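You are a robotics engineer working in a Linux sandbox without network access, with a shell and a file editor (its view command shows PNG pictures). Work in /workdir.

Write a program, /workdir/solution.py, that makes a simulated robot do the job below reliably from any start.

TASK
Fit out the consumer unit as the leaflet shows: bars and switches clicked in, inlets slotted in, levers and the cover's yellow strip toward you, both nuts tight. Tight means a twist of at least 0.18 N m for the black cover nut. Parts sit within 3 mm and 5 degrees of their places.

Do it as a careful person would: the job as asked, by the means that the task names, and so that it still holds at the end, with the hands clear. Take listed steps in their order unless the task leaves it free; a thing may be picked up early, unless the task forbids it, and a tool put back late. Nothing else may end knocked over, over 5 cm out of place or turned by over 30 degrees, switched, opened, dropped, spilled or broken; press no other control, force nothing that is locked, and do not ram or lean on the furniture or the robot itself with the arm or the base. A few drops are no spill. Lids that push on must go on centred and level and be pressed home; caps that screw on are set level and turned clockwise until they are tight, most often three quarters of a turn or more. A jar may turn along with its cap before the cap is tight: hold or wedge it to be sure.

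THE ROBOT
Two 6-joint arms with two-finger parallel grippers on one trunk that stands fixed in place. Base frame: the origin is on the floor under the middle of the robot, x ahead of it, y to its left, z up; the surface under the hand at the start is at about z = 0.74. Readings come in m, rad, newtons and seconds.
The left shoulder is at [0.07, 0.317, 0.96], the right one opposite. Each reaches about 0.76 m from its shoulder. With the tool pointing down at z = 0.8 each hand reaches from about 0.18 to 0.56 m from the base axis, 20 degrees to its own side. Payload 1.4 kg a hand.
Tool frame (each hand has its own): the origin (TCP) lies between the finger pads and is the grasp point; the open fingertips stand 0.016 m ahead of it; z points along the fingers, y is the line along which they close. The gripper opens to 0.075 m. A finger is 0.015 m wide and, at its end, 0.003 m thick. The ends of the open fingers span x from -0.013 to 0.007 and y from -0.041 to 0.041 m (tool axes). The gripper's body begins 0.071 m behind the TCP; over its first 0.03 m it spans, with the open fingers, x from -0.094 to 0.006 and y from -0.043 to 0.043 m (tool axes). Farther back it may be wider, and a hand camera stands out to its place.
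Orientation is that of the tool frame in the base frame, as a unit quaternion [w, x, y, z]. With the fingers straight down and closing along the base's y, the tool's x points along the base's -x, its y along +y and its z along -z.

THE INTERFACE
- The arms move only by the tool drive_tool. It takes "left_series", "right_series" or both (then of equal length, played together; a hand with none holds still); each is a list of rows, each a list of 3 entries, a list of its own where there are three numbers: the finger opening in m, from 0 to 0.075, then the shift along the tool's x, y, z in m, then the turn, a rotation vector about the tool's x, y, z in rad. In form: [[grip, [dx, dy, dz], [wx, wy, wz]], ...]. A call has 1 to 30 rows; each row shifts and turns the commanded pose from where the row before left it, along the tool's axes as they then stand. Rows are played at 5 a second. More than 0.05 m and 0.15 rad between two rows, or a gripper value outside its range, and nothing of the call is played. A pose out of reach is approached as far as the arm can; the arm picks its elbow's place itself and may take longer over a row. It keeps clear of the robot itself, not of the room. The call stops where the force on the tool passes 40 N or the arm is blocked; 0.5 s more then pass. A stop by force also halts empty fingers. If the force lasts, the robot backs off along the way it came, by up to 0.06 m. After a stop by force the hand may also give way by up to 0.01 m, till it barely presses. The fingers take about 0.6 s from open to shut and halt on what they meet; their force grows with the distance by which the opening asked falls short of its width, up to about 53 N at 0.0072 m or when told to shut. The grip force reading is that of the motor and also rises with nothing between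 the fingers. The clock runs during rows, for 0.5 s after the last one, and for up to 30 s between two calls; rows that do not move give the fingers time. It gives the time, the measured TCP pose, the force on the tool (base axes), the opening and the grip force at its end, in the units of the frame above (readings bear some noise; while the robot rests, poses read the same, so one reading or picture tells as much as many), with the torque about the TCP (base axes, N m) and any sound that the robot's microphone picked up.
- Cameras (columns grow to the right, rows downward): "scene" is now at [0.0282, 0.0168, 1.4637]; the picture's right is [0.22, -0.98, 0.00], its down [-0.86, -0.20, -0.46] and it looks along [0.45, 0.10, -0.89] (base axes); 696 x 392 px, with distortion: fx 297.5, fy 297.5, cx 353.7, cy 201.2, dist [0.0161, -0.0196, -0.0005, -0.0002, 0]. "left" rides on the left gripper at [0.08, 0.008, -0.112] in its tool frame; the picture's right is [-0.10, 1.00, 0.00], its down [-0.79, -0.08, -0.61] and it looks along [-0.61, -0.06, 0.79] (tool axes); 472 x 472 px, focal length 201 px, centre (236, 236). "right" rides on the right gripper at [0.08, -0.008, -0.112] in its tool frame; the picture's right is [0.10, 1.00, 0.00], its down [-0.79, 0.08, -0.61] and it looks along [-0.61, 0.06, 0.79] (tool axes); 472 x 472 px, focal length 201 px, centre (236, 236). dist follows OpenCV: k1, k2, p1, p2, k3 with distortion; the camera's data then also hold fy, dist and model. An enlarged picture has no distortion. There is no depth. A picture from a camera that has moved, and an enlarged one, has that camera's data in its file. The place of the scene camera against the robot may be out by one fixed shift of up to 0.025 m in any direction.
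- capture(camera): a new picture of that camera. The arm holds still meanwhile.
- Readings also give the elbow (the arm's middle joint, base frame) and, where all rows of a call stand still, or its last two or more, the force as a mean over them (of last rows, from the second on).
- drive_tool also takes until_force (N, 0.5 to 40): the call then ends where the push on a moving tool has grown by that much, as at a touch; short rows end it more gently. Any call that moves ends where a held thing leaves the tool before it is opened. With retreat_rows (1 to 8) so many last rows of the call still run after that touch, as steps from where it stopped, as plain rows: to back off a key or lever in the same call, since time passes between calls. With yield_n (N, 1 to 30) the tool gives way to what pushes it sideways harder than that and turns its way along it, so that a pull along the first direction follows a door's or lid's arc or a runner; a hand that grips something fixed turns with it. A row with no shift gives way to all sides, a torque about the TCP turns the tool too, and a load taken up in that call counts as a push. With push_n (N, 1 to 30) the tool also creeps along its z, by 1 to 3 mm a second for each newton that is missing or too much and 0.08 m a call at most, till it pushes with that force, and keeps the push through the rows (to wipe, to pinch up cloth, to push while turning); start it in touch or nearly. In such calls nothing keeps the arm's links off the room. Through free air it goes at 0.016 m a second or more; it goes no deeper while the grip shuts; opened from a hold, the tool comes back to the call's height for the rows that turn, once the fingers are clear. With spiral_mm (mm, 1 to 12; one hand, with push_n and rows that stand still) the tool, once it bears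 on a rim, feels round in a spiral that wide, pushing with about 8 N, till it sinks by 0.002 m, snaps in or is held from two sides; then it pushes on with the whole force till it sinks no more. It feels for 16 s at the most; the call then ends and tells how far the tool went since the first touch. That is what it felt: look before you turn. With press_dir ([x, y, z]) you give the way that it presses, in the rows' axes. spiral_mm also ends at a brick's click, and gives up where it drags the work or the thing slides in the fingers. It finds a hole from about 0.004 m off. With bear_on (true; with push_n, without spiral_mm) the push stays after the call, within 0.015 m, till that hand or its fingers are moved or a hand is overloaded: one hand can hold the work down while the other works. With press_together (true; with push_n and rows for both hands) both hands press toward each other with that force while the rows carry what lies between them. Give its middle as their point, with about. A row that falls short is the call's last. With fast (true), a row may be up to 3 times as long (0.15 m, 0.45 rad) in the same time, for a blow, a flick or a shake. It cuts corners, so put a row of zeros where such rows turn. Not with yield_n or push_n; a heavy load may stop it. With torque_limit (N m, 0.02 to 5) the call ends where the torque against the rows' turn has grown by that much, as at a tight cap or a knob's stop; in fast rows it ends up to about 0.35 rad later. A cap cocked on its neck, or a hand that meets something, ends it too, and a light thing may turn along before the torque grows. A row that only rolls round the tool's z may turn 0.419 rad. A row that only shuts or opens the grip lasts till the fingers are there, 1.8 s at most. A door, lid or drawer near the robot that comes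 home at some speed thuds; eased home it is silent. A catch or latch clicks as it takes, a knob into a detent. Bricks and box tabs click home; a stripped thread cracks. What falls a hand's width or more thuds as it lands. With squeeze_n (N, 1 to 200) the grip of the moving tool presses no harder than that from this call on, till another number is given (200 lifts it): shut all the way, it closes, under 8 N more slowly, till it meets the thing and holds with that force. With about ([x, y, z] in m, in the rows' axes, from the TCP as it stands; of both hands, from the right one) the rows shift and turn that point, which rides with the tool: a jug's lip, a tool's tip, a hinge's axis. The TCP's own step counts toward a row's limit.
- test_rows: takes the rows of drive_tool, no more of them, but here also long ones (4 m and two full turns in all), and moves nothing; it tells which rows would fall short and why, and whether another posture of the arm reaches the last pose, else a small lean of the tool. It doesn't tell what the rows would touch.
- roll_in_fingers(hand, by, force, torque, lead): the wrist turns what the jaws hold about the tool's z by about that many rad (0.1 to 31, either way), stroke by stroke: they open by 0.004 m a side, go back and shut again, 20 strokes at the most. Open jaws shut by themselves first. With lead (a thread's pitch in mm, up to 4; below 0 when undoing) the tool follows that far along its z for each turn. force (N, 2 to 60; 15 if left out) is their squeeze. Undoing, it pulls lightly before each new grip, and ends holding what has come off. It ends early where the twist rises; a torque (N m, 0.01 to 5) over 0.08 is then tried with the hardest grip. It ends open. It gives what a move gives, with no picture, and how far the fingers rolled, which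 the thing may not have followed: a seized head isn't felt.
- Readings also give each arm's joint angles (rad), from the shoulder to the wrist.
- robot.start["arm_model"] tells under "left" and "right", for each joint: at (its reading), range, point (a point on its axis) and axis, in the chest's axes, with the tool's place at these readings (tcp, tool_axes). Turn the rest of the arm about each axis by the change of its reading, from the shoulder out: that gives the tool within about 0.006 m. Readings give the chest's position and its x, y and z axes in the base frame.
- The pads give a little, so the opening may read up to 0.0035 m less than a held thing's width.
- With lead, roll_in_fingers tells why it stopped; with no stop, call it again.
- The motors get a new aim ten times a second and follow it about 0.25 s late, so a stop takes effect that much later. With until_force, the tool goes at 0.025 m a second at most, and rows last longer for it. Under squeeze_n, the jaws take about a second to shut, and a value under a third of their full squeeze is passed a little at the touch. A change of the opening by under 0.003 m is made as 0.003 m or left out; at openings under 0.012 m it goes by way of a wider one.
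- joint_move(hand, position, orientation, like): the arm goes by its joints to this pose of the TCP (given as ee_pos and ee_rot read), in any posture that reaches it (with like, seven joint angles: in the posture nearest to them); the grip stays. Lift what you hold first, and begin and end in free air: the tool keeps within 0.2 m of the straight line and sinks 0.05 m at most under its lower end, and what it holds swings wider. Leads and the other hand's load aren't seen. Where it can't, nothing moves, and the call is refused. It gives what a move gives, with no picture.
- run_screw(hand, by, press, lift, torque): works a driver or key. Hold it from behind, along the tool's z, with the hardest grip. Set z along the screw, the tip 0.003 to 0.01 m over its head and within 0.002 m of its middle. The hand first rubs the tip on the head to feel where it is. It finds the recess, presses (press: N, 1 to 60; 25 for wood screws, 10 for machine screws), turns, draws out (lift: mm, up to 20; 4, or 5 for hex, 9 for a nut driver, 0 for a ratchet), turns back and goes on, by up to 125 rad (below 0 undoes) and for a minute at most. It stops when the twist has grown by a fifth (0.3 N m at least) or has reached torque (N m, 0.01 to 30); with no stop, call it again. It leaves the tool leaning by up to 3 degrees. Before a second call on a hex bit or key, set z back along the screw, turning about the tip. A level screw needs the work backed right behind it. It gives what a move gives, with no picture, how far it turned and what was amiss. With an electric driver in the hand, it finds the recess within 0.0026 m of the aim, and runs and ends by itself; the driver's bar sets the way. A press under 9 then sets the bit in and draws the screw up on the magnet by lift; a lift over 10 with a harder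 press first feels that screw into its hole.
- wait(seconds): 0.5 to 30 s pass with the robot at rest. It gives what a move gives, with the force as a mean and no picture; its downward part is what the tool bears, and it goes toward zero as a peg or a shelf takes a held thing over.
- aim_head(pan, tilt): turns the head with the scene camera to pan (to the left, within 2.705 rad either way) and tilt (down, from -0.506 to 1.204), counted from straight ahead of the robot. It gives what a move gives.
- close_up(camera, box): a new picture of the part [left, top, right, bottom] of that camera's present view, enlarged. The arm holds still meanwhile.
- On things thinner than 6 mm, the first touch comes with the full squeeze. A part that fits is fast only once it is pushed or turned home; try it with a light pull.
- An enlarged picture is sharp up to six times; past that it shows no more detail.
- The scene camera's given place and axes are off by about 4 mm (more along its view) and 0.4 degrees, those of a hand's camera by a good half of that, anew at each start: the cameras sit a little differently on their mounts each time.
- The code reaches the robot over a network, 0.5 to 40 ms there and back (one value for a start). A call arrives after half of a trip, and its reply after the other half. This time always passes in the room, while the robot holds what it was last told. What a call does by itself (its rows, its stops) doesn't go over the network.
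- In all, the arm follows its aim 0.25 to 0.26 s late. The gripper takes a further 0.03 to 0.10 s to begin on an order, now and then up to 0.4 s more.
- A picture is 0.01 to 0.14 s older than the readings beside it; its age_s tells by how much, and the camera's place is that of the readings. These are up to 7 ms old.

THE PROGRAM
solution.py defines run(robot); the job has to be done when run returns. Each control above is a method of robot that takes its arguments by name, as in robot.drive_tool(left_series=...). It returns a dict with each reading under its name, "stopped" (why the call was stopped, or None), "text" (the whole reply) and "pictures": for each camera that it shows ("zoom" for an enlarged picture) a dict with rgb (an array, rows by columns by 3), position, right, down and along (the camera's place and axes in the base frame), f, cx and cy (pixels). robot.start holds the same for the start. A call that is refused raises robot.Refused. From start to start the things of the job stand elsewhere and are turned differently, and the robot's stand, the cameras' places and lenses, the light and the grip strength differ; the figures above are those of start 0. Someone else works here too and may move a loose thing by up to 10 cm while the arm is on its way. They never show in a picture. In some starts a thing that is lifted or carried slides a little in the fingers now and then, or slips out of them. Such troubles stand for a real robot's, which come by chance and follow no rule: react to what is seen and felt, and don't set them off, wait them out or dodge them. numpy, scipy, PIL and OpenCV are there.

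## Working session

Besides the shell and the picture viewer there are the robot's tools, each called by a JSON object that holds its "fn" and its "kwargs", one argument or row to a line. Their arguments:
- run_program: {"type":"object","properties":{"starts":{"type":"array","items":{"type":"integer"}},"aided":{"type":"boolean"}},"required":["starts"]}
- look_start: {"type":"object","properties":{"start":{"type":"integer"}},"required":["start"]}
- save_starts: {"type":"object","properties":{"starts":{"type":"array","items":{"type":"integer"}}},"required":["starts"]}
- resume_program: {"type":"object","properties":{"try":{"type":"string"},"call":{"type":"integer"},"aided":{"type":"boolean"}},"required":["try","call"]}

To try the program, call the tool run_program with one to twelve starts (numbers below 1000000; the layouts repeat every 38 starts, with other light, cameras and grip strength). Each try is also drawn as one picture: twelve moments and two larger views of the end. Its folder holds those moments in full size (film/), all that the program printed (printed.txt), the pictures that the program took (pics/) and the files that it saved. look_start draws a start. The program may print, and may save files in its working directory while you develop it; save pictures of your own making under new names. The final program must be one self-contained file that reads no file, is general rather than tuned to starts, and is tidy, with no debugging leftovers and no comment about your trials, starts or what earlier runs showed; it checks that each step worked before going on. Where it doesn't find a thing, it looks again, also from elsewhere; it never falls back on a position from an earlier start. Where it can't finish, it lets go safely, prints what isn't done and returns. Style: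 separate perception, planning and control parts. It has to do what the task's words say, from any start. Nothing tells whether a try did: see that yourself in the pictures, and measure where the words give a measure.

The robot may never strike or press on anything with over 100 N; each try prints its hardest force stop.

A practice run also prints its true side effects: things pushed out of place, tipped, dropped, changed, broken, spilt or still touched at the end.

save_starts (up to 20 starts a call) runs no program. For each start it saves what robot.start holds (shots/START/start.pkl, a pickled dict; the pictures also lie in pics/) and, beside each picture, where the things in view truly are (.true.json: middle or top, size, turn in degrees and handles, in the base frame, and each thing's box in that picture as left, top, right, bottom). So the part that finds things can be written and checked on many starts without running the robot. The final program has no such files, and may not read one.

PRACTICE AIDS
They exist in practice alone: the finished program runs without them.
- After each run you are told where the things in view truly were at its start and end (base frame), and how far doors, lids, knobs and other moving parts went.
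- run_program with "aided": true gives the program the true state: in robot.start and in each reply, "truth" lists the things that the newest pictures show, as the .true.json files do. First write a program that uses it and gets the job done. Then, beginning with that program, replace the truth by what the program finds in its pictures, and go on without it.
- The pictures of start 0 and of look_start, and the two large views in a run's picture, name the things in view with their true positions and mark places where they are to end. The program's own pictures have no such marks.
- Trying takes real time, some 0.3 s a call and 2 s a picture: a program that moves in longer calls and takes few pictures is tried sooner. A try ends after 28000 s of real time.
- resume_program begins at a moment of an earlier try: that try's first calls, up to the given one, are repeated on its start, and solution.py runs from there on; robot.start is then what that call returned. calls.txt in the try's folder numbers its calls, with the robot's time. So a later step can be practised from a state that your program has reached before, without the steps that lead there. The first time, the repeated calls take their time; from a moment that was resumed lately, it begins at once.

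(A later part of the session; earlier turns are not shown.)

```bash
cd /workdir/dev && cat src/a_geom.py src/b_shapes.py src/c_models.py
```

```text
"""Fits out a consumer unit with two arms: bars, inlets, switches, cover and nuts.

The file has five parts: geometry, models of the things, perception, planning, control.
Poses are 4 x 4 matrices; lengths are in metres unless a model table says millimetres.
"""
import collections
import contextlib
import copy
import functools
import itertools

import cv2
import numpy as np
from scipy.spatial import ConvexHull
from scipy.spatial.transform import Rotation

# ======================================================================================
# Geometry and arm kinematics
# ======================================================================================

DEG = np.pi / 180
MM = 1e-3
EX, EY, EZ = np.eye(3)
HANDS = ("left", "right")
TABLE_Z = 0.74


def unit(v):
    v = np.asarray(v, float)
    return v / np.maximum(np.linalg.norm(v, axis=-1, keepdims=True), 1e-12)


def rot(vector):
    return Rotation.from_rotvec(np.array(vector, float)).as_matrix()


def rotvec(matrix):
    return Rotation.from_matrix(matrix[..., :3, :3]).as_rotvec()


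def pose(position=(0, 0, 0), rotation=np.eye(3)):
    position, rotation = np.asarray(position, float), np.asarray(rotation, float)
    T = np.zeros(np.broadcast_shapes(position.shape[:-1], rotation.shape[:-2]) + (4, 4))
    T[..., :3, :3], T[..., :3, 3], T[..., 3, 3] = rotation, position, 1
    return T


def inv(T):
    R = np.swapaxes(T[..., :3, :3], -1, -2)
    return pose(-(R @ T[..., :3, 3:])[..., 0], R)


def apply(T, points):
    return np.asarray(points, float) @ T[:3, :3].T + T[:3, 3]


def shifted(T, shift):
    """T moved by a vector that is given in the outer frame."""
    return pose(shift) @ T


def turned(T, vector, about=None):
    """T turned by a rotation vector about a point, both given in the outer frame."""
    about = T[:3, 3] if about is None else np.asarray(about, float)
    R = rot(vector)
    return pose(about - R @ about, R) @ T


def between(A, B, fractions):
    """Poses on the straight way from A to B."""
    s = np.asarray(fractions, float)[..., None]
    turn = rotvec(B[:3, :3] @ A[:3, :3].T)
    return pose(A[:3, 3] + s * (B[:3, 3] - A[:3, 3]), rot(s * turn) @ A[:3, :3])


def gap(A, B):
    """Distance and angle between two poses."""
    return (float(np.linalg.norm(A[:3, 3] - B[:3, 3])),
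            float(np.linalg.norm(rotvec(A[:3, :3] @ B[:3, :3].T))))


def wrap(angle):
    return (angle + np.pi) % (2 * np.pi) - np.pi


class Kinematics:
    """Closed-form kinematics of one arm, for whole arrays of poses or joint angles at once.

    The six angles are: swing, shoulder, elbow, wrist pitch, wrist yaw, roll. With all of them
    at zero the upper arm is upright, and forearm and tool point ahead.
    """
    SHOULDER_OUT, UPPER, FORE, FORE_UP, WRIST = 0.02, 0.264, 0.245, 0.06, 0.074
    WRIST_IN_TOOL = np.array([-0.044, 0.0, -0.1663])
    TOOL_AT_ZERO = np.array([[0.0, 0, 1], [0, 1, 0], [-1, 0, 0]])
    STIFFNESS = np.array([80.0, 80, 80, 10, 10, 10])
    JOINTS = [0, 1, 3, 4, 5, 6]
    READING_AT_ZERO = np.array([0, 0, np.pi / 2, 0, np.pi / 2, 0])

    def __init__(self, hand, arm_model, chest):
        self.sign = np.array([-1, 1, 1, 1, 1, -1] if hand == "left" else [1, 1, 1, 1, -1, 1])
        self.camera_skew = 0.1 if hand == "left" else -0.1
        points = np.array(arm_model["point"]) + chest
        self.root = np.array([points[0, 0], points[0, 1], points[1, 2]])
        ends = self.from_reading(np.array(arm_model["range"]).T)
        self.low, self.high = ends.min(0), ends.max(0)

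    def from_reading(self, reading):
        return (np.asarray(reading)[..., self.JOINTS] - self.READING_AT_ZERO) * self.sign

    def chain(self, q):
        """Points on the six joints, their axes, and the tool's pose."""
        q = np.asarray(q, float)
        axes_at_zero = (EZ, EY, EY, EY, EZ, EX)
        links = (self.SHOULDER_OUT * EX, self.UPPER * EZ, self.FORE * EX + self.FORE_UP * EZ,
                 self.WRIST * EX, 0 * EX, -self.TOOL_AT_ZERO @ self.WRIST_IN_TOOL)
        R = np.broadcast_to(np.eye(3), q.shape[:-1] + (3, 3))
        p = np.broadcast_to(self.root, q.shape[:-1] + (3,))
        points, axes = [], []
        for j in range(6):
            points.append(p)
            axes.append(R @ axes_at_zero[j])
            R = R @ rot(q[..., j, None].reshape(-1, 1) * axes_at_zero[j]).reshape(R.shape)
            p = p + R @ links[j]
        return np.stack(points, -2), np.stack(axes, -2), pose(p, R @ self.TOOL_AT_ZERO)

    def forward(self, q):
        return self.chain(q)[2]

    def bend(self, q):
        """The elbow's angle from straight."""
        return q[..., 2] + np.pi / 2 - np.arctan2(self.FORE_UP, self.FORE)

    def jacobian(self, q):
        """Shift and turn of the tool for a unit turn of each joint."""
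        points, axes, T = self.chain(q)
        return np.vstack([np.cross(axes, T[:3, 3] - points).T, axes.T])

    def weight_torques(self, q):
        """The torques that the arm's own weight puts on its joints."""
        points, axes, T = self.chain(q)
        weights = ((15, points[1:3].mean(0), 1), (15, (points[2] + 2 * points[3]) / 3, 2),
                   (4, points[4] + 0.04 * axes[4], 3), (8, apply(T, (-0.04, 0, -0.09)), 5))
        return sum((np.cross(place - points, -weight * EZ) * axes).sum(1) * (np.arange(6) <= link)
                   for weight, place, link in weights)

    def give(self, q, point):
        """How far each joint gives for a newton along x, y and z at a point of the tool."""
        points, axes, T = self.chain(q)
        return np.cross(axes, apply(T, point) - points) / self.STIFFNESS[:, None]

    def inverse(self, T, offsets=0.0):
        """Joint angles, less offsets, for tool poses, and how far (rad) they keep from the nearest limit."""
        R = T[..., :3, :3]
        wrist = T[..., :3, 3] + R @ self.WRIST_IN_TOOL - self.root
        swing = np.arctan2(wrist[..., 1], wrist[..., 0])
        zero = np.zeros_like(swing)
        out = np.stack([np.cos(swing), np.sin(swing), zero], -1)
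        side = np.stack([-np.sin(swing), np.cos(swing), zero], -1)
        z = R[..., 2]
        pitch = np.arctan2(-z[..., 2], (z * out).sum(-1))
        yaw = np.arcsin(np.clip((z * side).sum(-1), -1, 1))
        down = -(out * np.sin(pitch)[..., None] + EZ * np.cos(pitch)[..., None])
        roll = np.arctan2(-(R[..., 1] * down).sum(-1), (R[..., 0] * down).sum(-1))
        r = np.hypot(wrist[..., 0], wrist[..., 1]) - self.SHOULDER_OUT - self.WRIST * np.cos(pitch)
        h = wrist[..., 2] + self.WRIST * np.sin(pitch)
        fore = np.hypot(self.FORE, self.FORE_UP)
        cosine = (r * r + h * h - self.UPPER ** 2 - fore ** 2) / (2 * self.UPPER * fore)
        bend = np.arccos(np.clip(cosine, -1, 1))
        shoulder = np.arctan2(r, h) - np.arctan2(fore * np.sin(bend), self.UPPER + fore * np.cos(bend))
        elbow = bend - np.pi / 2 + np.arctan2(self.FORE_UP, self.FORE)
        q = np.stack([swing, shoulder, elbow, wrap(pitch - shoulder - elbow), yaw, roll], -1) - offsets
        room = np.minimum(np.minimum(q - self.low, self.high - q).min(-1), bend / 2)
        return q, np.where(np.abs(cosine) <= 1, room, np.minimum(room, 1 - np.abs(cosine)))


# ======================================================================================
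# Models: every thing is a union of coloured convex solids
# ======================================================================================

WOOD, WHITE, GREY, SLATE = (140, 96, 60), (215, 210, 202), (160, 160, 156), (72, 72, 73)
BLACK, STEEL, BRASS, YELLOW = (45, 44, 44), (135, 130, 120), (150, 108, 30), (215, 175, 50)
BLUE, GREEN, RED, SOOT = (52, 100, 175), (50, 135, 55), (190, 45, 40), (12, 12, 12)


class Solid:
    """A convex solid through rings of points (mm), which run anticlockwise, lowest first."""

    def __init__(self, rings, colour, smooth=False, sharp=True):
        self.rings = np.array(rings, float)
        self.colour, self.smooth = colour, smooth
        self.sharp = sharp  # whether its edges are exact and steady enough to be fitted

    def moved(self, shift=(0, 0, 0), turn=(0, 0, 0)):
        return Solid(self.rings @ rot(turn).T + shift, self.colour, self.smooth, self.sharp)

    def faces_and_edges(self):
        """Planes (normal, offset), and edges (two ends, two face normals, smooth or not)."""
        V = self.rings * MM
        ahead = np.roll(V, -1, 1)
        sides = unit(np.cross(ahead[1:] - V[:-1], V[1:] - ahead[:-1]))
        caps = unit(np.cross(V, ahead).sum(1))[[0, -1]] * [[-1], [1]]
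        normals = np.vstack([caps, sides.reshape(-1, 3)])
        planes = np.column_stack([normals, (V.reshape(-1, 3) @ normals.T).max(0)])
        count = V.shape[1]
        layers = np.concatenate([np.tile(caps[0], (1, count, 1)), sides, np.tile(caps[1], (1, count, 1))])
        around = np.stack([V, ahead, layers[:-1], layers[1:]], 2).reshape(-1, 4, 3)
        upward = np.stack([V[:-1], V[1:], sides, np.roll(sides, 1, 1)], 2).reshape(-1, 4, 3)
        smooth = np.r_[np.zeros(len(around), bool), np.full(len(upward), self.smooth)]
        return planes, np.concatenate([around, upward]), smooth


def rect(x, y, z):
    """A level rectangle; x and y are half sizes or (from, to) pairs."""
    (x0, x1), (y0, y1) = (sorted(v) if np.ndim(v) else (-v, v) for v in (x, y))
    return [(x0, y0, z), (x1, y0, z), (x1, y1, z), (x0, y1, z)]


def box(x, y, z, colour, sharp=True):
    return Solid([rect(x, y, z[0]), rect(x, y, z[1])], colour, sharp=sharp)


def cylinder(x, y, radius, z, colour, sharp=True, sides=14):
    angles = np.arange(sides) * 2 * np.pi / sides
    radius = radius * (1 + np.pi ** 2 / (3 * sides ** 2))
    rings = [[(x + radius * np.cos(a), y + radius * np.sin(a), h) for a in angles] for h in z]
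    return Solid(rings, colour, smooth=True, sharp=sharp)


class Shape:
    """Solids packed into arrays, with points sampled along their edges."""
    PLANES, CORNERS = 16, 28

    def __init__(self, solids, spacing=1.5 * MM):
        self.solids = solids
        self.colour = np.array([s.colour for s in solids], float)
        self.sharp = np.array([s.sharp for s in solids])
        self.corners = np.array([np.resize(s.rings * MM, (self.CORNERS, 3)) for s in solids])
        planes, edges, smooth = zip(*(s.faces_and_edges() for s in solids))
        self.planes = np.array([np.resize(p, (self.PLANES, 4)) for p in planes])
        owner = np.repeat(np.arange(len(solids)), [len(e) for e in edges])
        self.edges = np.concatenate(edges)
        lengths = np.linalg.norm(self.edges[:, 1] - self.edges[:, 0], axis=1)
        counts = np.round(lengths / spacing + 0.2).astype(int) * self.sharp[owner]
        order = np.random.default_rng(0).permutation(counts.sum())
        self.edge = np.repeat(np.arange(len(counts)), counts)[order]
        self.fraction = np.concatenate([(np.arange(n) + 0.5) / n for n in counts])[order]
        ends = self.edges[self.edge]
        self.points = ends[:, 0] + self.fraction[:, None] * (ends[:, 1] - ends[:, 0])
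        self.directions = unit(ends[:, 1] - ends[:, 0])
        self.normals = ends[:, 2:]
        self.smooth = np.concatenate(smooth)[self.edge]
        self.owner = owner[self.edge]
        self.low, self.high = self.corners.min((0, 1)), self.corners.max((0, 1))
        self.middle = (self.low + self.high) / 2
        self.radius = np.linalg.norm(self.high - self.low) / 2
        low, high = self.corners.min(1), self.corners.max(1)
        within = ((low[:, None] > low - 0.3 * MM) & (high[:, None] < high + 0.3 * MM)).all(2)
        self.blocks = np.stack([low, high])[:, within.sum(1) == 1]

    def distance(self, points, far):
        """How far points are from the boxes round the solids; only roughly beyond `far`."""
        def from_box(p, low, high):
            beyond = np.maximum(low - p, p - high)
            return np.sqrt((np.maximum(beyond, 0) ** 2).sum(-1)) + np.minimum(beyond.max(-1), 0)

        distance = from_box(points, self.low, self.high)
        close = distance < far
        distance[close] = from_box(points[close, None], *self.blocks).min(-1)
        return distance


class Body:
    """A thing of some kind at a pose."""

    def __init__(self, kind, T):
        self.kind, self.T = kind, T
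        self.fixed = kind in ("unit", "leaflet", "trunk")
        self.redness = 0.0  # of a wide switch: how much more red than blue was seen on it

    @property
    def shape(self):
        return SHAPES[self.kind]

    @property
    def middle(self):
        return apply(self.T, self.shape.middle)


SIDES = (-1, 1)
UPRIGHT_DISC = (np.pi / 2, 0, 0)

# Places in the unit's frame (mm): x runs along the rail to the right, y away from the robot.
FLOOR, RIM, POST_X, POST_TOP, STUD_TOP = 3.5, 21, 138, 52, 69.5
RAIL_SEAT, PITCH, COVER_SEAT, COVER_TOP = 5.5, 18.2, 22.5, 33
THREAD_START, THREAD_PITCH = 60.5, 0.8
BAR_X, BAR_Y = (-80, 0, 80), -66
INLET_X, INLET_Y = (-84, -28, 28, 84), 80.1


def switch_shape(modules, colour):
    """A rail switch standing on its feet, with the lever toward -y."""
    w = 9 * modules - 0.15
    solids = [box(w, 41, (5.6, 44), WHITE), box(w, 22.1, (44, 66), WHITE),
              box(w - 2.1, (-16.7, -10.4), (66, 73), colour), box(w - 2, (-18, 0), (66, 66.4), colour)]
    for s in SIDES:
        foot = (17.8 * s, 41 * s)
        solids.append(Solid([rect(w - 1.5, (20.1 * s, 40 * s), 0), rect(w, foot, 2.5), rect(w, foot, 5.6)], WHITE))
        for x in 18 * (np.arange(modules) - (modules - 1) / 2):
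            solids.append(cylinder(x, 32 * s, 3.8, (44, 44.2), STEEL, sharp=False, sides=8))
            solids.append(box((x - 3.9, x + 3.9), (41 * s, 41.2 * s), (20, 30), BLACK))
    if colour == BLUE:
        solids.append(box((4.2, 12.9), (7.2, 16), (66, 67.6), YELLOW))
    return Shape(solids)


def bar_shape(colour):
    solids = [Solid([rect(29, 5.5, 0), rect(30, 6.5, 1), rect(30, 6.5, 16)], colour), box(28, 3.75, (16, 24), BRASS)]
    for x in 9 * (np.arange(6) - 2.5):
        solids.append(cylinder(x, 0, 2.6, (24, 26), STEEL, sharp=False, sides=8))
        solids.append(cylinder(x, 20, 1.95, (-3.85, 3.85), BLACK, sides=8).moved(turn=UPRIGHT_DISC))
    return Shape(solids, 1.2 * MM)


def inlet_shape():
    return Shape([box(17.3, 6.9, (0, 36), SLATE), box(22, 2, (0, 35), SLATE),
                  cylinder(0, 18, 11.5, (-7.4, 7.4), (190, 180, 170)).moved(turn=UPRIGHT_DISC)], 1.2 * MM)


def nut_shape():
    return Shape([cylinder(0, 0, 12.1, (12.5, 26.4), BLACK), cylinder(0, 0, 9, (0, 2.4), BLACK),
                  cylinder(0, 0, 6.7, (2.4, 12.5), BLACK), cylinder(0, 0, 2.75, (26.4, 26.5), SOOT, sides=8)], MM)


def cover_shape():
    """The cover with its window and the collar round it; the yellow strip lies toward -y."""
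    plate, collar = (COVER_TOP - 2.5, COVER_TOP), (COVER_TOP, 46)
    solids = [box(111, (-60, -38), (COVER_TOP, COVER_TOP + 0.2), YELLOW), box(155, (-95, -92), (0, plate[0]), WHITE)]
    for s in SIDES:
        solids += [box(155, (23.5 * s, 95 * s), plate, WHITE), box((111 * s, 155 * s), 23.5, plate, WHITE),
                   box((112 * s, 155 * s), (92, 95), (0, plate[0]), WHITE), box((152 * s, 155 * s), 92, (0, plate[0]), WHITE),
                   box(113.9, (23.5 * s, 26.4 * s), collar, WHITE), box((111 * s, 113.9 * s), 23.5, collar, WHITE),
                   cylinder(POST_X * s, 0, 3.3, (COVER_TOP, COVER_TOP + 0.05), BLACK, sharp=False, sides=8)]
    return Shape(solids, 2.5 * MM)


def pocket(x, y, half_x, half_y, cheek, top, wall, lead):
    """Two U-shaped guides with a lead-in, which take a part by its ends."""
    levels = ((0, FLOOR), (0, top - lead), (lead, top))
    solids = []
    for s in SIDES:
        end = x + s * (half_x + wall)
        across = (y - half_y - wall, y + half_y + wall)
        solids.append(Solid([rect((x + s * (half_x + d), end), across, z) for d, z in levels], GREY))
        for r in SIDES:
            rings = [rect((x + s * cheek, end), (y + r * (half_y + d), y + r * (half_y + wall)), z) for d, z in levels]
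            solids.append(Solid(rings, GREY))
    return solids


def unit_shape():
    solids = [box(155, 95, (0, FLOOR), GREY), box(155, (-95, -92.1), (FLOOR, RIM), GREY),
              box(121, 17.5, (FLOOR, 10.5), STEEL, sharp=False)]
    for s in SIDES:
        stop = [rect((x * s, 118 * s), 22, z) for x, z in ((109.5, FLOOR), (109.5, 25), (112.5, 29.2))]
        solids += [box((152.1 * s, 155 * s), 92.1, (FLOOR, RIM), GREY), Solid(stop, SLATE),
                   box((112 * s, 155 * s), (92.1, 95), (FLOOR, RIM), GREY),
                   box((155 * s, 177 * s), 11.9, (0, FLOOR), GREY),
                   cylinder(POST_X * s, 0, 7, (FLOOR, POST_TOP), GREY),
                   cylinder(POST_X * s, 0, 2.5, (POST_TOP, STUD_TOP), STEEL, sharp=False, sides=8)]
    for x in BAR_X:
        solids += pocket(x, BAR_Y, 30.3, 6.8, 24.4, 9, 2.7, 2.3)
    for x in INLET_X:
        solids += pocket(x, INLET_Y, 22.3, 2.3, 18.3, 27.2, 3.1, 1.8)
    return Shape(solids, 2.5 * MM)


def finger_shape(side):
    """A finger as its hand's camera sees it, in the tool's axes and with the pad at y = 0."""
    levels = ((-62, -94, 4, 30), (-35, -56, 2.5, 20), (-11, -32.5, 1.3, 8), (15, -6.5, 0, 2.5))
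    rings = [[(back, side * inner, z), (5, side * inner, z), (5, side * outer, z), (back, side * (inner + 2), z)][::side]
             for z, back, inner, outer in levels]
    return Shape([Solid(rings[k:k + 2], BLACK, sharp=k == 2) for k in range(3)], MM)


SHAPES = {"finger +": finger_shape(1), "finger -": finger_shape(-1),
          "breaker": switch_shape(1, BLACK), "main switch": switch_shape(2, RED),
          "leakage switch": switch_shape(2, BLUE), "earth bar": bar_shape(GREEN),
          "neutral bar": bar_shape(BLUE), "inlet": inlet_shape(), "nut": nut_shape(),
          "cover": cover_shape(), "unit": unit_shape(),
          "leaflet": Shape([box(210, (0, 2), (0, 305), WHITE)], 2.5 * MM),
          "trunk": Shape([box((-100, 163), 434, (780, 857), BLACK, False), box((-120, 20), 70, (857, 1400), BLACK)], 1)}
WIDE_SWITCHES, BARS = ("main switch", "leakage switch"), ("earth bar", "neutral bar")
SWITCHES = WIDE_SWITCHES + ("breaker",)
LATCHING = BARS + SWITCHES
WEIGHTS = {"main switch": 2.0, "leakage switch": 2.0, "breaker": 1.1, "earth bar": 0.5, "neutral bar": 0.5,
           "inlet": 0.2, "nut": 0.1, "cover": 2.5}


def resting(kind, up, x=0.0, y=0.0, yaw=0.0):
    """The pose of a thing that rests on the table with this axis up and its middle over x, y."""
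    shape = SHAPES[kind]
    R = rot(yaw * EZ) @ Rotation.align_vectors([EZ], [up])[0].as_matrix()
    middle = R @ shape.middle
    return pose((x - middle[0], y - middle[1], TABLE_Z - (shape.corners @ R[2]).min()), R)
```

```bash
cd /workdir/dev && cat src/d_vision.py src/e_detect.py
```

```text
# ======================================================================================
# Perception: fitting the models' edges to pictures
# ======================================================================================

# Brightness and two colour differences, from relative changes of red, green and blue.
CONTRAST = np.array([[0.33, 0.34, 0.33], [1.6, -1.6, 0], [0, 1.4, -1.4]])

PALETTE = np.array([WOOD, WHITE, BLUE, GREEN, RED, YELLOW], float)
WOODEN, LIGHT, DARK = 0, 1, len(PALETTE)


def classify(colours):
    """The palette entry with the nearest hue; DARK for dark shades of white."""
    hue = np.log(colours + 12) @ CONTRAST[1:].T
    nearest = np.linalg.norm(hue[:, None] - np.log(PALETTE + 12) @ CONTRAST[1:].T, axis=2).argmin(1)
    return np.where((nearest == LIGHT) & (colours.mean(1) < 100), DARK, nearest).astype(np.uint8)


def colour_table(rgb):
    """The class of every colour for the camera that took this picture of the wooden table."""
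    colours = rgb[::3, ::3].reshape(-1, 3).astype(float)
    _, reddish, yellowish = (np.log(colours + 12) @ CONTRAST.T).T
    wooden = (reddish > 0.3) & (yellowish > 0.25) & (reddish + yellowish > 0.75)
    for _ in range(3):
        gain = WOOD / np.median(colours[wooden], 0)
        wooden = classify(colours * gain) == WOODEN
    return classify((4 * np.indices((64, 64, 64)).reshape(3, -1).T + 1.5) * gain).reshape(64, 64, 64)


class Picture:
    """A picture without distortion; T is the camera's pose (x right, y down, z along)."""

    def __init__(self, data, table, T=None):
        self.rgb, self.table = data["rgb"], table
        self.f = float(data["f"])
        self.centre = np.array([data["cx"], data["cy"]]) - 0.5
        self.size = np.array(self.rgb.shape[1::-1])
        self.T = camera_pose(data) if T is None else T

    def image(self):
        return self.rgb.astype(np.float32)

    def classes(self):
        return self.table[tuple(np.moveaxis(cv2.medianBlur(self.rgb, 3) // 4, 2, 0))]

    def classes_at(self, pixels):
        cells = np.clip(np.round(pixels), 0, self.size - 1).astype(int)
        return self.classes[cells[..., 1], cells[..., 0]]

    def grid(self, points, count):
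        """About so many pixels, evenly spread over the part of the picture that holds these points."""
        pixels = np.clip(self.project(points).reshape(-1, 2), 0, self.size - 1)
        low, high = pixels.min(0), pixels.max(0) + 1
        step = np.sqrt(np.prod(high - low) / count)
        return np.mgrid[low[0]:high[0]:step, low[1]:high[1]:step].reshape(2, -1).T, step

    def pixels(self, local):
        return local[..., :2] / np.maximum(local[..., 2:], 1e-3) * self.f + self.centre

    def project(self, points):
        return self.pixels(apply(inv(self.T), points))

    def rays(self, pixels):
        flat = (np.asarray(pixels, float) - self.centre) / self.f
        return np.concatenate([flat, np.ones_like(flat[..., :1])], -1)

    def on_level(self, pixels, z):
        rays = self.rays(pixels) @ self.T[:3, :3].T
        return self.T[:3, 3] + rays * ((z - self.T[2, 3]) / rays[..., 2:])

    def holds(self, pixels, border=0):
        return ((pixels >= border) & (pixels <= self.size - 1 - border)).all(-1)


def camera_pose(data):
    axes = np.column_stack([data["right"], data["down"], data["along"]])
    return pose(data["position"], Rotation.from_matrix(axes).as_matrix())


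def sample(image, pixels):
    """The image read at an array (rows, columns, 2) of places."""
    places = np.ascontiguousarray(pixels, np.float32)
    return cv2.remap(image, places, None, cv2.INTER_LINEAR, borderMode=cv2.BORDER_REPLICATE)


class Scenery:
    """The solids of some bodies as one camera sees them, ready for ray casting."""

    def __init__(self, picture, bodies):
        self.picture = picture
        planes, corners = [], []
        for body in bodies:
            T = inv(picture.T) @ body.T
            normals = body.shape.planes[..., :3] @ T[:3, :3].T
            planes.append(np.dstack([normals, body.shape.planes[..., 3] + normals @ T[:3, 3]]))
            corners.append(apply(T, body.shape.corners))
        counts = [len(p) for p in planes]
        self.first = np.cumsum([0] + counts)
        self.body = np.r_[np.repeat(np.arange(len(bodies)), counts), -1]
        self.colour = np.vstack([b.shape.colour for b in bodies] + [WOOD])
        self.sharp = np.concatenate([b.shape.sharp for b in bodies] + [[True]])
        self.planes = np.concatenate(planes).astype(np.float32)
        corners = np.concatenate(corners)
        pixels = picture.pixels(corners)
        self.low, self.high = pixels.min(1), pixels.max(1)
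        self.in_view = np.flatnonzero((corners[..., 2].max(1) > 0) & (self.high > 0).all(1)
                                      & (self.low < picture.size).all(1))

    def cast(self, pixels):
        """For each pixel: the solid seen there (-1 for the table), its depth, its shaded colour."""
        low, high = self.low[self.in_view], self.high[self.in_view]
        u, v = pixels[:, :1], pixels[:, 1:]
        ray, near = np.nonzero((u >= low[:, 0]) & (u <= high[:, 0]) & (v >= low[:, 1]) & (v <= high[:, 1]))
        near = self.in_view[near]
        planes = self.planes[near]
        slope = (planes[..., :3] @ self.picture.rays(pixels).astype(np.float32)[ray, :, None])[..., 0]
        reach = planes[..., 3] / np.where(np.abs(slope) < 1e-9, 1e-9, slope)
        entries = np.where(slope < 0, reach, -np.inf)
        face, entry = entries.argmax(1), entries.max(1)
        hits = np.flatnonzero((entry > 0) & (entry <= np.where(slope >= 0, reach, np.inf).min(1)))
        hits = hits[np.argsort(-entry[hits])]
        solid, depth, upward = np.full(len(pixels), -1), np.full(len(pixels), np.inf), np.ones(len(pixels))
        solid[ray[hits]], depth[ray[hits]] = near[hits], entry[hits]
        upward[ray[hits]] = planes[hits, face[hits], :3] @ self.picture.T[2, :3]
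        return solid, depth, self.colour[solid] * (0.66 + 0.34 * upward)[:, None]


class Outline:
    """Points on the visible edges of some bodies, with the change of colour due across each."""
    STEP = 1.6  # pixels to either side at which the colours are compared

    def __init__(self, picture, bodies, others=(), most=250):
        self.picture, self.bodies = picture, bodies
        scenery = Scenery(picture, list(bodies) + list(others))
        chosen = [self._facing(body, most) for body in bodies]
        self.body = np.repeat(np.arange(len(bodies)), [len(c) for c in chosen])
        self.index = np.concatenate(chosen)
        self.points = np.concatenate([b.shape.points[c] for b, c in zip(bodies, chosen)])
        self.directions = np.concatenate([b.shape.directions[c] for b, c in zip(bodies, chosen)])
        own = np.concatenate([b.shape.owner[c] for b, c in zip(bodies, chosen)]) + scenery.first[self.body]
        self.update()
        sides = np.concatenate([self.pixels - self.STEP * self.across, self.pixels + self.STEP * self.across])
        solid, depth, colour = (a.reshape((2, -1) + a.shape[1:]) for a in scenery.cast(sides))
        hidden = (solid != own) & (depth < self.local[:, 2] * (1 - 6 / picture.f) - 0.5 * MM)
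        self.change = np.log((colour[1] + 12) / (colour[0] + 12)) @ CONTRAST.T
        self.keep((solid == own).any(0) & ~hidden.any(0) & scenery.sharp[solid].all(0)
                  & (np.linalg.norm(self.change, axis=1) > 0.15))

    def _facing(self, body, most):
        shape, T = body.shape, inv(self.picture.T) @ body.T
        inside = np.flatnonzero(self.picture.holds(self.picture.pixels(apply(T, shape.points)), 3))
        toward = inv(T)[:3, 3] - shape.points[inside]
        front = (shape.normals[inside] * toward[:, None]).sum(-1) > 0
        seen = np.where(shape.smooth[inside], front[:, 0] != front[:, 1], front.any(1))
        return inside[seen][:most * (4 if shape.radius > 0.1 else 1)]

    def keep(self, mask):
        for name in ("body", "index", "points", "directions", "change"):
            setattr(self, name, getattr(self, name)[mask])
        self.update()

    def update(self):
        """Follows the present poses of the bodies and of the camera."""
        T = np.array([inv(self.picture.T) @ b.T for b in self.bodies])[self.body]
        self.local = (T[:, :3, :3] @ self.points[..., None])[..., 0] + T[:, :3, 3]
        along = (T[:, :3, :3] @ self.directions[..., None])[..., 0]
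        self.pixels = self.picture.pixels(self.local)
        flat = unit(along[:, :2] * self.local[:, 2:] - self.local[:, :2] * along[:, 2:])
        self.across = flat[:, ::-1] * [1, -1]

    def leverage(self):
        """The points, and how many pixels each moves across its edge for a shift in space."""
        depth = np.maximum(self.local[:, 2:], 1e-3)
        toward = -(self.across * self.local[:, :2]).sum(1, keepdims=True) / depth
        rate = np.hstack([self.across, toward]) * self.picture.f / depth
        return apply(self.picture.T, self.local), rate @ self.picture.T[:3, :3].T

    def search(self, reach):
        """How far across each edge the picture shows it, and how clearly (0 to 1)."""
        if not len(self.pixels):
            return np.zeros(0), np.zeros(0)
        steps = np.arange(-reach - 2, reach + 3.0)
        line = self.pixels[:, None] + steps[:, None] * self.across[:, None]
        along = (self.across[:, ::-1] * [1, -1])[:, None]
        profile = sum(sample(self.picture.image, line + k * along) for k in (-1.5, 0, 1.5)) / 3
        weights = (unit(self.change) @ CONTRAST) / (profile.mean(1) + 12)
        value = (profile * weights[:, None]).sum(-1)
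        response = value[:, 2:] - value[:, :-2]
        left, middle, right = response[:, :-2], response[:, 1:-1], response[:, 2:]
        due = 0.03 + 0.2 * np.linalg.norm(self.change, axis=1, keepdims=True)
        clear = np.where((middle >= left) & (middle > right), np.tanh(np.maximum(middle, 0) / due) ** 2, 0)
        best = (clear * np.exp(-0.5 * (steps[2:-2] / reach) ** 2)).argmax(1)
        rows = np.arange(len(best))
        a, b, c = left[rows, best], middle[rows, best], right[rows, best]
        fine = np.clip(0.5 * (c - a) / np.maximum(2 * b - a - c, 1e-6), -0.5, 0.5)
        return steps[2:-2][best] + fine, clear[rows, best]


class Freedom:
    """A rigid motion that some bodies or cameras may share, with its spread beforehand."""

    def __init__(self, members, pivot, shift=0, turn=0, axes=np.eye(3), basis=None):
        self.members, self.pivot = list(members), np.array(pivot, float)
        spread = np.r_[np.broadcast_to(shift, 3), np.broadcast_to(turn, 3)]
        self.basis = (np.kron(np.eye(2), axes) * spread)[:, spread > 0] if basis is None else basis
        self.used = np.zeros(self.basis.shape[1])

    def move(self, amount):
        self.used = self.used + amount
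        twist = self.basis @ amount
        step = shifted(turned(np.eye(4), twist[3:], self.pivot), twist[:3])
        self.pivot = self.pivot + twist[:3]
        for member in self.members:
            member.T = step @ member.T

    def share(self, outline):
        """For each point: 1 if it moves against the camera, -1 if the camera does, else 0."""
        moves = np.array([body in self.members for body in outline.bodies], float)
        return moves[outline.body] - (outline.picture in self.members)


def sliding(body, shift, turn):
    """The freedom of a thing that rests on a level surface."""
    return Freedom([body], body.middle, (shift, shift, 0), (0, 0, turn))


def gripped(body, tool, picture):
    """The freedom of a held thing; none along the camera's view, which a picture tells badly."""
    across = unit(np.cross(tool[:3, 1], body.middle - picture.T[:3, 3]))
    axes = np.column_stack([across, tool[:3, 1], np.cross(across, tool[:3, 1])])
    return Freedom([body], tool[:3, 3], (2 * MM, MM, 0), 2 * DEG, axes)


class Fit:
    """Moves bodies and cameras, within their freedoms, until the edges lie on the pictures'."""
    WEIGHT = 0.25  # neighbouring points on an edge do not tell independent things

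    def __init__(self, pictures, bodies, freedoms, others=(), reaches=(10, 5, 3), most=250):
        self.bodies, self.freedoms = list(bodies), freedoms
        for reach in reaches:
            self.outlines = [Outline(p, self.bodies, others, most) for p in pictures]
            for _ in range(2):
                self._step(reach)
        found = [o.search(3) for o in self.outlines]
        offset, clear = (np.concatenate(column) for column in zip(*found))
        self.body = np.concatenate([o.body for o in self.outlines])
        self.agreement = np.minimum(clear / 0.5, 1) * np.exp(-0.5 * (offset / 1.5) ** 2)

    def _step(self, reach):
        rows, offsets, weights = [], [], []
        for outline in self.outlines:
            offset, clear = outline.search(reach)
            points, rate = outline.leverage()
            rows.append(np.hstack([np.hstack([rate, np.cross(points - f.pivot, rate)]) @ f.basis
                                   * f.share(outline)[:, None] for f in self.freedoms]))
            offsets.append(offset)
            weights.append(clear)
        J, offset, weight = np.vstack(rows), np.concatenate(offsets), np.concatenate(weights)
        used = np.concatenate([f.used for f in self.freedoms])
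        amount = np.zeros(len(used))
        for scale in np.geomspace(0.7 * reach, max(0.6, 0.15 * reach), 5):
            w = self.WEIGHT * weight / (1 + ((offset - J @ amount) / scale) ** 2) ** 2 / scale ** 2
            self.information = (J.T * w) @ J + np.eye(len(used))
            amount = np.linalg.solve(self.information, (J.T * w) @ offset - used)
        cuts = np.cumsum([len(f.used) for f in self.freedoms])[:-1]
        for freedom, part in zip(self.freedoms, np.split(amount, cuts)):
            freedom.move(part)
        for outline in self.outlines:
            outline.update()

    def support(self, *bodies):
        """The share of these bodies' visible edge points that the pictures confirm, and their count."""
        mine = np.isin(self.body, [k for k, body in enumerate(self.bodies) if body in bodies or not bodies])
        return float(self.agreement[mine].sum() / (mine.sum() + 3)), int(mine.sum())


# ======================================================================================
# Perception: finding things on the table
# ======================================================================================

USUAL_UPS = {"main switch": (EZ, EX, -EX), "leakage switch": (EZ, EX, -EX),
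             "earth bar": (EZ, EY), "neutral bar": (EZ, EY), "leaflet": (rot(25 * DEG * EX) @ EZ,)}
FALLEN_UPS = {"main switch": (EY, -EY), "leakage switch": (EY, -EY), "breaker": (EX, -EX, EY, -EY),
              "earth bar": (EX,), "neutral bar": (EX,), "inlet": (EY,), "nut": (-EZ, unit((0, 1, 0.31)))}


def stitched(tiles):
    """One picture's data from enlarged parts of the same view."""
    f = np.mean([t["f"] for t in tiles])
< truncated lines 294-303 >
... rgb=rgb, f=f, cx=cx, cy=cy)


def coloured_like(picture, body, others, count=900):
    """How well a body's colours match the picture: the share, and a weighted area (cm2)."""
    pixels, step = picture.grid(apply(body.T, body.shape.corners), count)
    scenery = Scenery(picture, [body] + list(others))
    solid, depth, _ = scenery.cast(pixels)
    mine = (scenery.body[solid] == 0) & (scenery.colour[solid] != BRASS).any(1)  # brass may look like wood
    due, seen = classify(scenery.colour)[solid[mine]], picture.classes_at(pixels[mine])
    plain = np.isin(due, (LIGHT, DARK))
    match = np.where(due == seen, 1, 0.4 * (plain & np.isin(seen, (LIGHT, DARK))))
    area = (100 * step * depth[mine] / picture.f) ** 2
    return match.sum() / (len(match) + 1), float((area * np.where(plain, 2 * match - 1, 4 * match - 1)).sum())


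def interfere(a, b):
    """Whether two bodies would take up the same room."""
    for one, other in ((a, b), (b, a)):
        core = one.shape.middle + 0.7 * (one.shape.points[:60] - one.shape.middle)
        heights = other.shape.planes[..., :3] @ apply(inv(other.T) @ one.T, core).T - other.shape.planes[..., 3:]
        if (heights < 0).all(1).any(0).mean() > 0.15:
            return True
    return False


def near(body, others, margin=0.02):
    return [other for other in others if other is not body
            and np.linalg.norm(other.middle - body.middle) < other.shape.radius + body.shape.radius + margin]


def refit(picture, body, others, starts, freedom):
    """Fits a body anew from several starting poses, leaves it at the best one and gives its support."""
    best, most = body.T, 0
    for body.T in starts:
        support = Fit([picture], [body], [freedom()], others, (20, 10, 5, 3), 200).support()[0]
        if support > most + 0.02:
            best, most = body.T, support
        if most > 0.8:
            break
    body.T = best
    return most


def refit_resting(picture, body, others):
    steps = sorted(itertools.product((0, -1, 1, -2, 2), repeat=2), key=np.linalg.norm)
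    starts = [shifted(body.T, (7 * MM * x, 7 * MM * y, 0)) for x, y in steps]
    return refit(picture, body, others, starts, lambda: sliding(body, 6 * MM, 10 * DEG))


def refit_held(picture, body, others, tool):
    steps = sorted(itertools.product((0, -1, 1, -2), (0, -1, 1, -2, 2), (0, -1, 1)), key=np.linalg.norm)[:22]
    pad, axes = apply(tool, PAD), tool[:3, :3]
    starts = [shifted(turned(body.T, 12 * DEG * (swing * axes[:, 1] + skew * EZ), pad), 6 * MM * rise * EZ) for rise, swing, skew in steps]
    return refit(picture, body, others, starts, lambda: Freedom([body], pad, (3 * MM, MM, 3 * MM), 6 * DEG, axes))


def refit_tumbled(picture, body, others):
    """Fits a thing that may lean on others, from ever more distant starting poses."""
    random = np.random.default_rng(0)
    starts = [shifted(turned(body.T, random.normal(0, 0.25 * s, 3), body.middle), random.normal((0, 0, 0.008 * s), 0.008 * s))
              for s in np.linspace(0, 1, 40)]
    return refit(picture, body, others, starts, lambda: Freedom([body], body.middle, 4 * MM, 10 * DEG))


def read_lever(picture, body, others):
    """Settles the side of a switch's lever and notes how red it is; the outline tells neither."""
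    kinds = WIDE_SWITCHES if body.kind in WIDE_SWITCHES else [body.kind]
    poses = [body.T, body.T @ pose(rotation=rot(np.pi * EZ))]
    match = np.array([[coloured_like(picture, Body(kind, T), others, 5000)[1] for T in poses] for kind in kinds])
    body.T = poses[int(match[:, 1].max() > match[:, 0].max() + 0.03)]
    body.redness += match[0].max() - match[-1].max()


def sort_wide_switches(bodies):
    """Makes the reddest of the wide switches the main one."""
    wide = sorted((body for body in bodies if body.kind in WIDE_SWITCHES), key=lambda body: -body.redness)
    for body, kind in zip(wide, sorted((body.kind for body in wide), key=WIDE_SWITCHES.index)):
        body.kind = kind


class Finder:
    """Searches a picture, laid flat on the table's plane, for the top views of things."""
    CELL = 1.25 * MM
    DIRECTIONS = 8

    def __init__(self, picture, low=(0.05, -0.9), high=(1.25, 0.9)):
        self.picture, self.low = picture, np.array(low)
        x, y = np.mgrid[low[0]:high[0]:self.CELL, low[1]:high[1]:self.CELL]
        pixels = picture.project(np.dstack([x, y, np.full_like(x, TABLE_Z)])).astype(np.float32)
        self.seen = picture.holds(pixels)
        self.classes = cv2.remap(picture.classes, pixels, None, cv2.INTER_NEAREST, borderValue=DARK)
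        self.table = self._table_outline()
        self.on_table = cv2.fillConvexPoly(np.zeros_like(self.classes), self.table, 1)
        flat = cv2.GaussianBlur(np.log(sample(picture.image, pixels) + 12) @ CONTRAST.T.astype(np.float32), (0, 0), 0.6)
        dx, dy = (cv2.Sobel(flat, -1, *order, scale=0.25) for order in ((0, 1), (1, 0)))
        twice, strength = (dx + 1j * dy) ** 2 @ np.ones(3, np.complex64), (dx * dx + dy * dy).sum(2)
        self.direction = self._direction(np.angle(twice) / 2)
        self.edge = (strength > 0.06 ** 2) & (cv2.dilate(self.classes, np.ones((3, 3))) != WOODEN)

    def _direction(self, angle):
        return np.round(angle / np.pi * self.DIRECTIONS).astype(int) % self.DIRECTIONS

    def _table_outline(self):
        wood = cv2.morphologyEx((self.classes == WOODEN).astype(np.uint8), cv2.MORPH_OPEN, np.ones((7, 7)))
        pieces = cv2.findContours(wood, cv2.RETR_EXTERNAL, cv2.CHAIN_APPROX_SIMPLE)[0]
        return cv2.convexHull(max(pieces, key=cv2.contourArea, default=np.zeros((1, 1, 2), np.int32)))

    @functools.cache
    def _marks(self, stride):
        """For each cell, bits for its colour class and for the directions of the edges near it."""
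        marks = np.left_shift(1 << self.DIRECTIONS, self.classes.astype(np.uint16))
        disc = cv2.getStructuringElement(cv2.MORPH_ELLIPSE, (stride + 1 | 1,) * 2)
        for d in range(self.DIRECTIONS):
            marks |= cv2.dilate((self.edge & (self.direction == d)).astype(np.uint8), disc) << d
        return (marks * self.on_table).ravel()

    @staticmethod
    @functools.cache
    def _top_view(kind, up):
        """Points on a resting thing with their colour bits, and points on its edges with their normals' angles."""
        body = Body(kind, resting(kind, up))
        view = {"rgb": np.zeros((400, 400, 3)), "f": 3 * 180 / body.shape.radius, "cx": 200, "cy": 200}
        above = Picture(view, None, pose((0, 0, TABLE_Z + 3), np.diag([1, -1, -1])))
        pixels, _ = above.grid(apply(body.T, body.shape.corners), 400)
        scenery = Scenery(above, [body])
        solid, depth, _ = scenery.cast(pixels)
        hits = np.random.default_rng(0).permutation(np.flatnonzero((solid >= 0) & (depth > 2.9)))[:40]
        faces = apply(above.T, above.rays(pixels[hits]) * depth[hits, None])
        bits = 1 << Finder.DIRECTIONS + classify(scenery.colour[solid[hits]]).astype(int)
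        bits |= (scenery.colour[solid[hits]] == BRASS).all(1) << Finder.DIRECTIONS + WOODEN
        faces[::4] = faces[::4] * (0.9, 0.9, 0) + (0, 0, TABLE_Z + 5 * MM)
        bits[::4] = 0xFE << Finder.DIRECTIONS
        outline = Outline(above, [body], most=600)
        outline.keep(outline.local[:, 2] > 2.9)
        beside = np.vstack([outline.pixels + side * 12 * outline.across for side in SIDES])
        bare = np.random.default_rng(0).permutation(np.flatnonzero(scenery.cast(beside)[0] < 0))[:24]
        around = apply(above.T, above.rays(beside[bare]) * np.tile(outline.local[:, 2], 2)[bare, None])
        faces, bits = np.vstack([faces, around]), np.r_[bits, [1 << Finder.DIRECTIONS + WOODEN] * len(bare)]
        edges, along = apply(body.T, outline.points[:60]), outline.directions[:60] @ body.T[:3, :3].T
        return faces, bits.astype(np.uint16), edges, np.arctan2(along[:, 1], along[:, 0]) + np.pi / 2

    def guesses(self, kind, up, taken, count):
        """The best matching places of a thing that rests with this axis up, away from those taken."""
        faces, bits, edges, normals = self._top_view(kind, tuple(up))
        radius, eye = SHAPES[kind].radius, self.picture.T[:3, 3]
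        stride = 7 if radius > 0.1 else 3 if radius > 0.05 else 2
        marks = self._marks(stride)
        room = cv2.erode(self.on_table, np.ones((9, 9)))
        room &= cv2.dilate((self.seen & (self.classes != WOODEN)).astype(np.uint8), np.ones((stride ** 2,) * 2))
        for body in taken:
            corners = apply(body.T, body.shape.corners)
            behind = self.picture.on_level(self.picture.project(corners), np.minimum(corners[..., 2:], TABLE_Z + 0.03))
            for hidden in (behind[..., 1::-1] - self.low[::-1]) / self.CELL:
                cv2.fillConvexPoly(room, cv2.convexHull(np.clip(hidden, -3000, 3000).astype(np.int32)), 0)
        places = self.low + np.argwhere(room[::stride, ::stride]) * stride * self.CELL

        def cells(xy):
            return (np.round(xy / self.CELL) @ (self.classes.shape[1], 1)).astype(np.int32)

        points = np.vstack([faces, edges])
        spread = ((eye[2] - TABLE_Z) / np.maximum(eye[2] - points[:, 2], 0.02))[:, None]
        starts = cells(spread[:, None] * (places - eye[:2]))
        found = [np.zeros((0, 4))]
        for yaw in np.arange(0, 2 * np.pi, 1.2 * stride * self.CELL / radius):
            offsets = cells(spread * (points @ rot(yaw * EZ).T)[:, :2] + eye[:2] - self.low)[:, None]
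            due = np.r_[bits, 1 << self._direction(normals + yaw - 0.12) | 1 << self._direction(normals + yaw + 0.12)]
            due = due.astype(np.uint16)[:, None]
            likely = np.flatnonzero((marks.take(starts[:10] + offsets[:10], mode="clip") & due[:10] > 0).sum(0) >= 5)
            hits = marks.take(starts[:, likely] + offsets, mode="clip") & due > 0
            score = (hits[:len(faces)].mean(0) + hits[len(faces):].mean(0)) / 2
            found.append(np.column_stack([score, places[likely], np.full(len(likely), yaw)])[score > 0.4])
        found, best = np.vstack(found), []
        while len(found) and len(best) < count:
            _, x, y, yaw = found[found[:, 0].argmax()]
            best.append(Body(kind, resting(kind, up, x, y, yaw)))
            found = found[np.hypot(found[:, 1] - x, found[:, 2] - y) > 0.4 * radius]
        return best

    def find(self, kinds, known, thorough=False):
        """Bodies of the listed kinds, as far as the picture shows them beside those known."""
        wanted, found, options = list(kinds), [], []
        for kind in dict.fromkeys(wanted):
            for up in USUAL_UPS.get(kind, (EZ,)) + FALLEN_UPS.get(kind, ()) * thorough:
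                options += self.guesses(kind, up, known, wanted.count(kind) + 3)
        options += [other for body in options * thorough for other in self._beside(body, 5 * MM)]
        worth = {body: self._worth(body, known, 0.45) for body in options}
        while worth and max(worth.values()) > 0:
            guess = max(worth, key=worth.get)
            del worth[guess]
            body = self.polished(guess, known + found) if guess.kind in wanted else None
            if body and not any(interfere(body, other) for other in near(body, known + found)):
                wanted.remove(body.kind)
                found.append(body)
                for other in near(body, worth):
                    worth[other] = 0 if interfere(body, other) else self._worth(other, known + found, 0.45)
        for body in found:
            if body.kind in SWITCHES:
                read_lever(self.picture, body, near(body, known + found))
        return found + self.find(wanted, known + found, thorough) if found and wanted else found

    @staticmethod
    def _beside(body, distance):
        return [Body(body.kind, shifted(body.T, side * distance * axis)) for axis in body.T[:3, :3].T if abs(axis[2]) < 0.1 for side in SIDES]

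    def polished(self, guess, known):
        """The best fit near a guess; rows of holes and screws also fit one step further on."""
        options = [guess] + self._beside(guess, 8 * MM)
        worth = [self._worth(body, known, 0.62) for body in options]
        return options[np.argmax(worth)] if max(worth) > 0 else None

    def _worth(self, body, known, least):
        others = near(body, known)
        fit = Fit([self.picture], [body], [sliding(body, 4 * MM, 8 * DEG)], others, reaches=(6, 3), most=150)
        share, area = coloured_like(self.picture, body, others, 400)
        support, _ = fit.support()
        body.q = (round(support, 2), round(share, 2))
        return area * support ** 6 if support > least and share > 0.5 else 0

    def find_large(self, kind, known):
        """The one large thing of this kind, in a picture whose camera may be higher or lower than given."""
        options = []
        for guess in self.guesses(kind, USUAL_UPS.get(kind, (EZ,))[0], known, 3):
            for body in (guess, Body(kind, turned(guess.T, np.pi * EZ))):
                trial = copy.copy(self.picture)
                freedoms = [sliding(body, 0.01, 3 * DEG), Freedom([trial], body.middle, (0, 0, 0.015), 0, trial.T[:3, :3])]
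                options.append((Fit([trial], [body], freedoms, known, (14, 7, 3), 120).support()[0], body))
        support, body = max(options, key=lambda option: option[0], default=(0, None))
        return [body] if support > 0.3 else []


def find_trunk(picture):
    """The robot's own plate in the frame of a scene picture, by its front and side edges."""
    high, steps = SHAPES["trunk"].corners[0].max(0), np.arange(-32, 33) * MM

    def edge(points, outward):
        colours = np.log(sample(picture.image, picture.project(points[:, None] + steps[:, None] * outward)) + 12)
        change = np.minimum(np.linalg.norm(colours[:, 2:] - colours[:, :-2], axis=2), 0.3).mean(0)
        return steps[1:][np.argmax(change > 0.75 * change.max())]

    x = edge(np.linspace(high * (1, -0.9, 1), high * (1, 0.9, 1), 200), EX)
    y = edge(high + np.outer(x - np.linspace(0.003, 0.02, 20), EX), EY)
    return Body("trunk", pose((x, y, 0)))


def survey(picture, kinds):
    """The table's outline, the things on it and the trunk; sets the camera's height and tilt right on the way."""
    def settle(bodies, spread, reaches):
        camera = Freedom([picture], picture.T[:3, 3], (0, 0, 0.015), (0.3 * DEG, 0.3 * DEG, 0))
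        Fit([picture], bodies, [camera] + [sliding(body, spread, 2 * DEG) for body in bodies], (), reaches, 150)

    finder, bodies = Finder(picture), []
    for kind in ("leaflet", "unit", "cover"):
        bodies += finder.find_large(kind, bodies)
    if bodies:
        settle(bodies, 0.02, (16, 8, 4))
        finder = Finder(picture)
        bodies = [finder.polished(body, []) or body for body in bodies]
        bodies += finder.find([kind for kind in kinds if kind != "cover"], bodies)
        sort_wide_switches(bodies)
        settle(bodies, 0.01, (3, 3))
    return finder.low + finder.table[:, 0, ::-1] * finder.CELL, bodies, find_trunk(picture)
```

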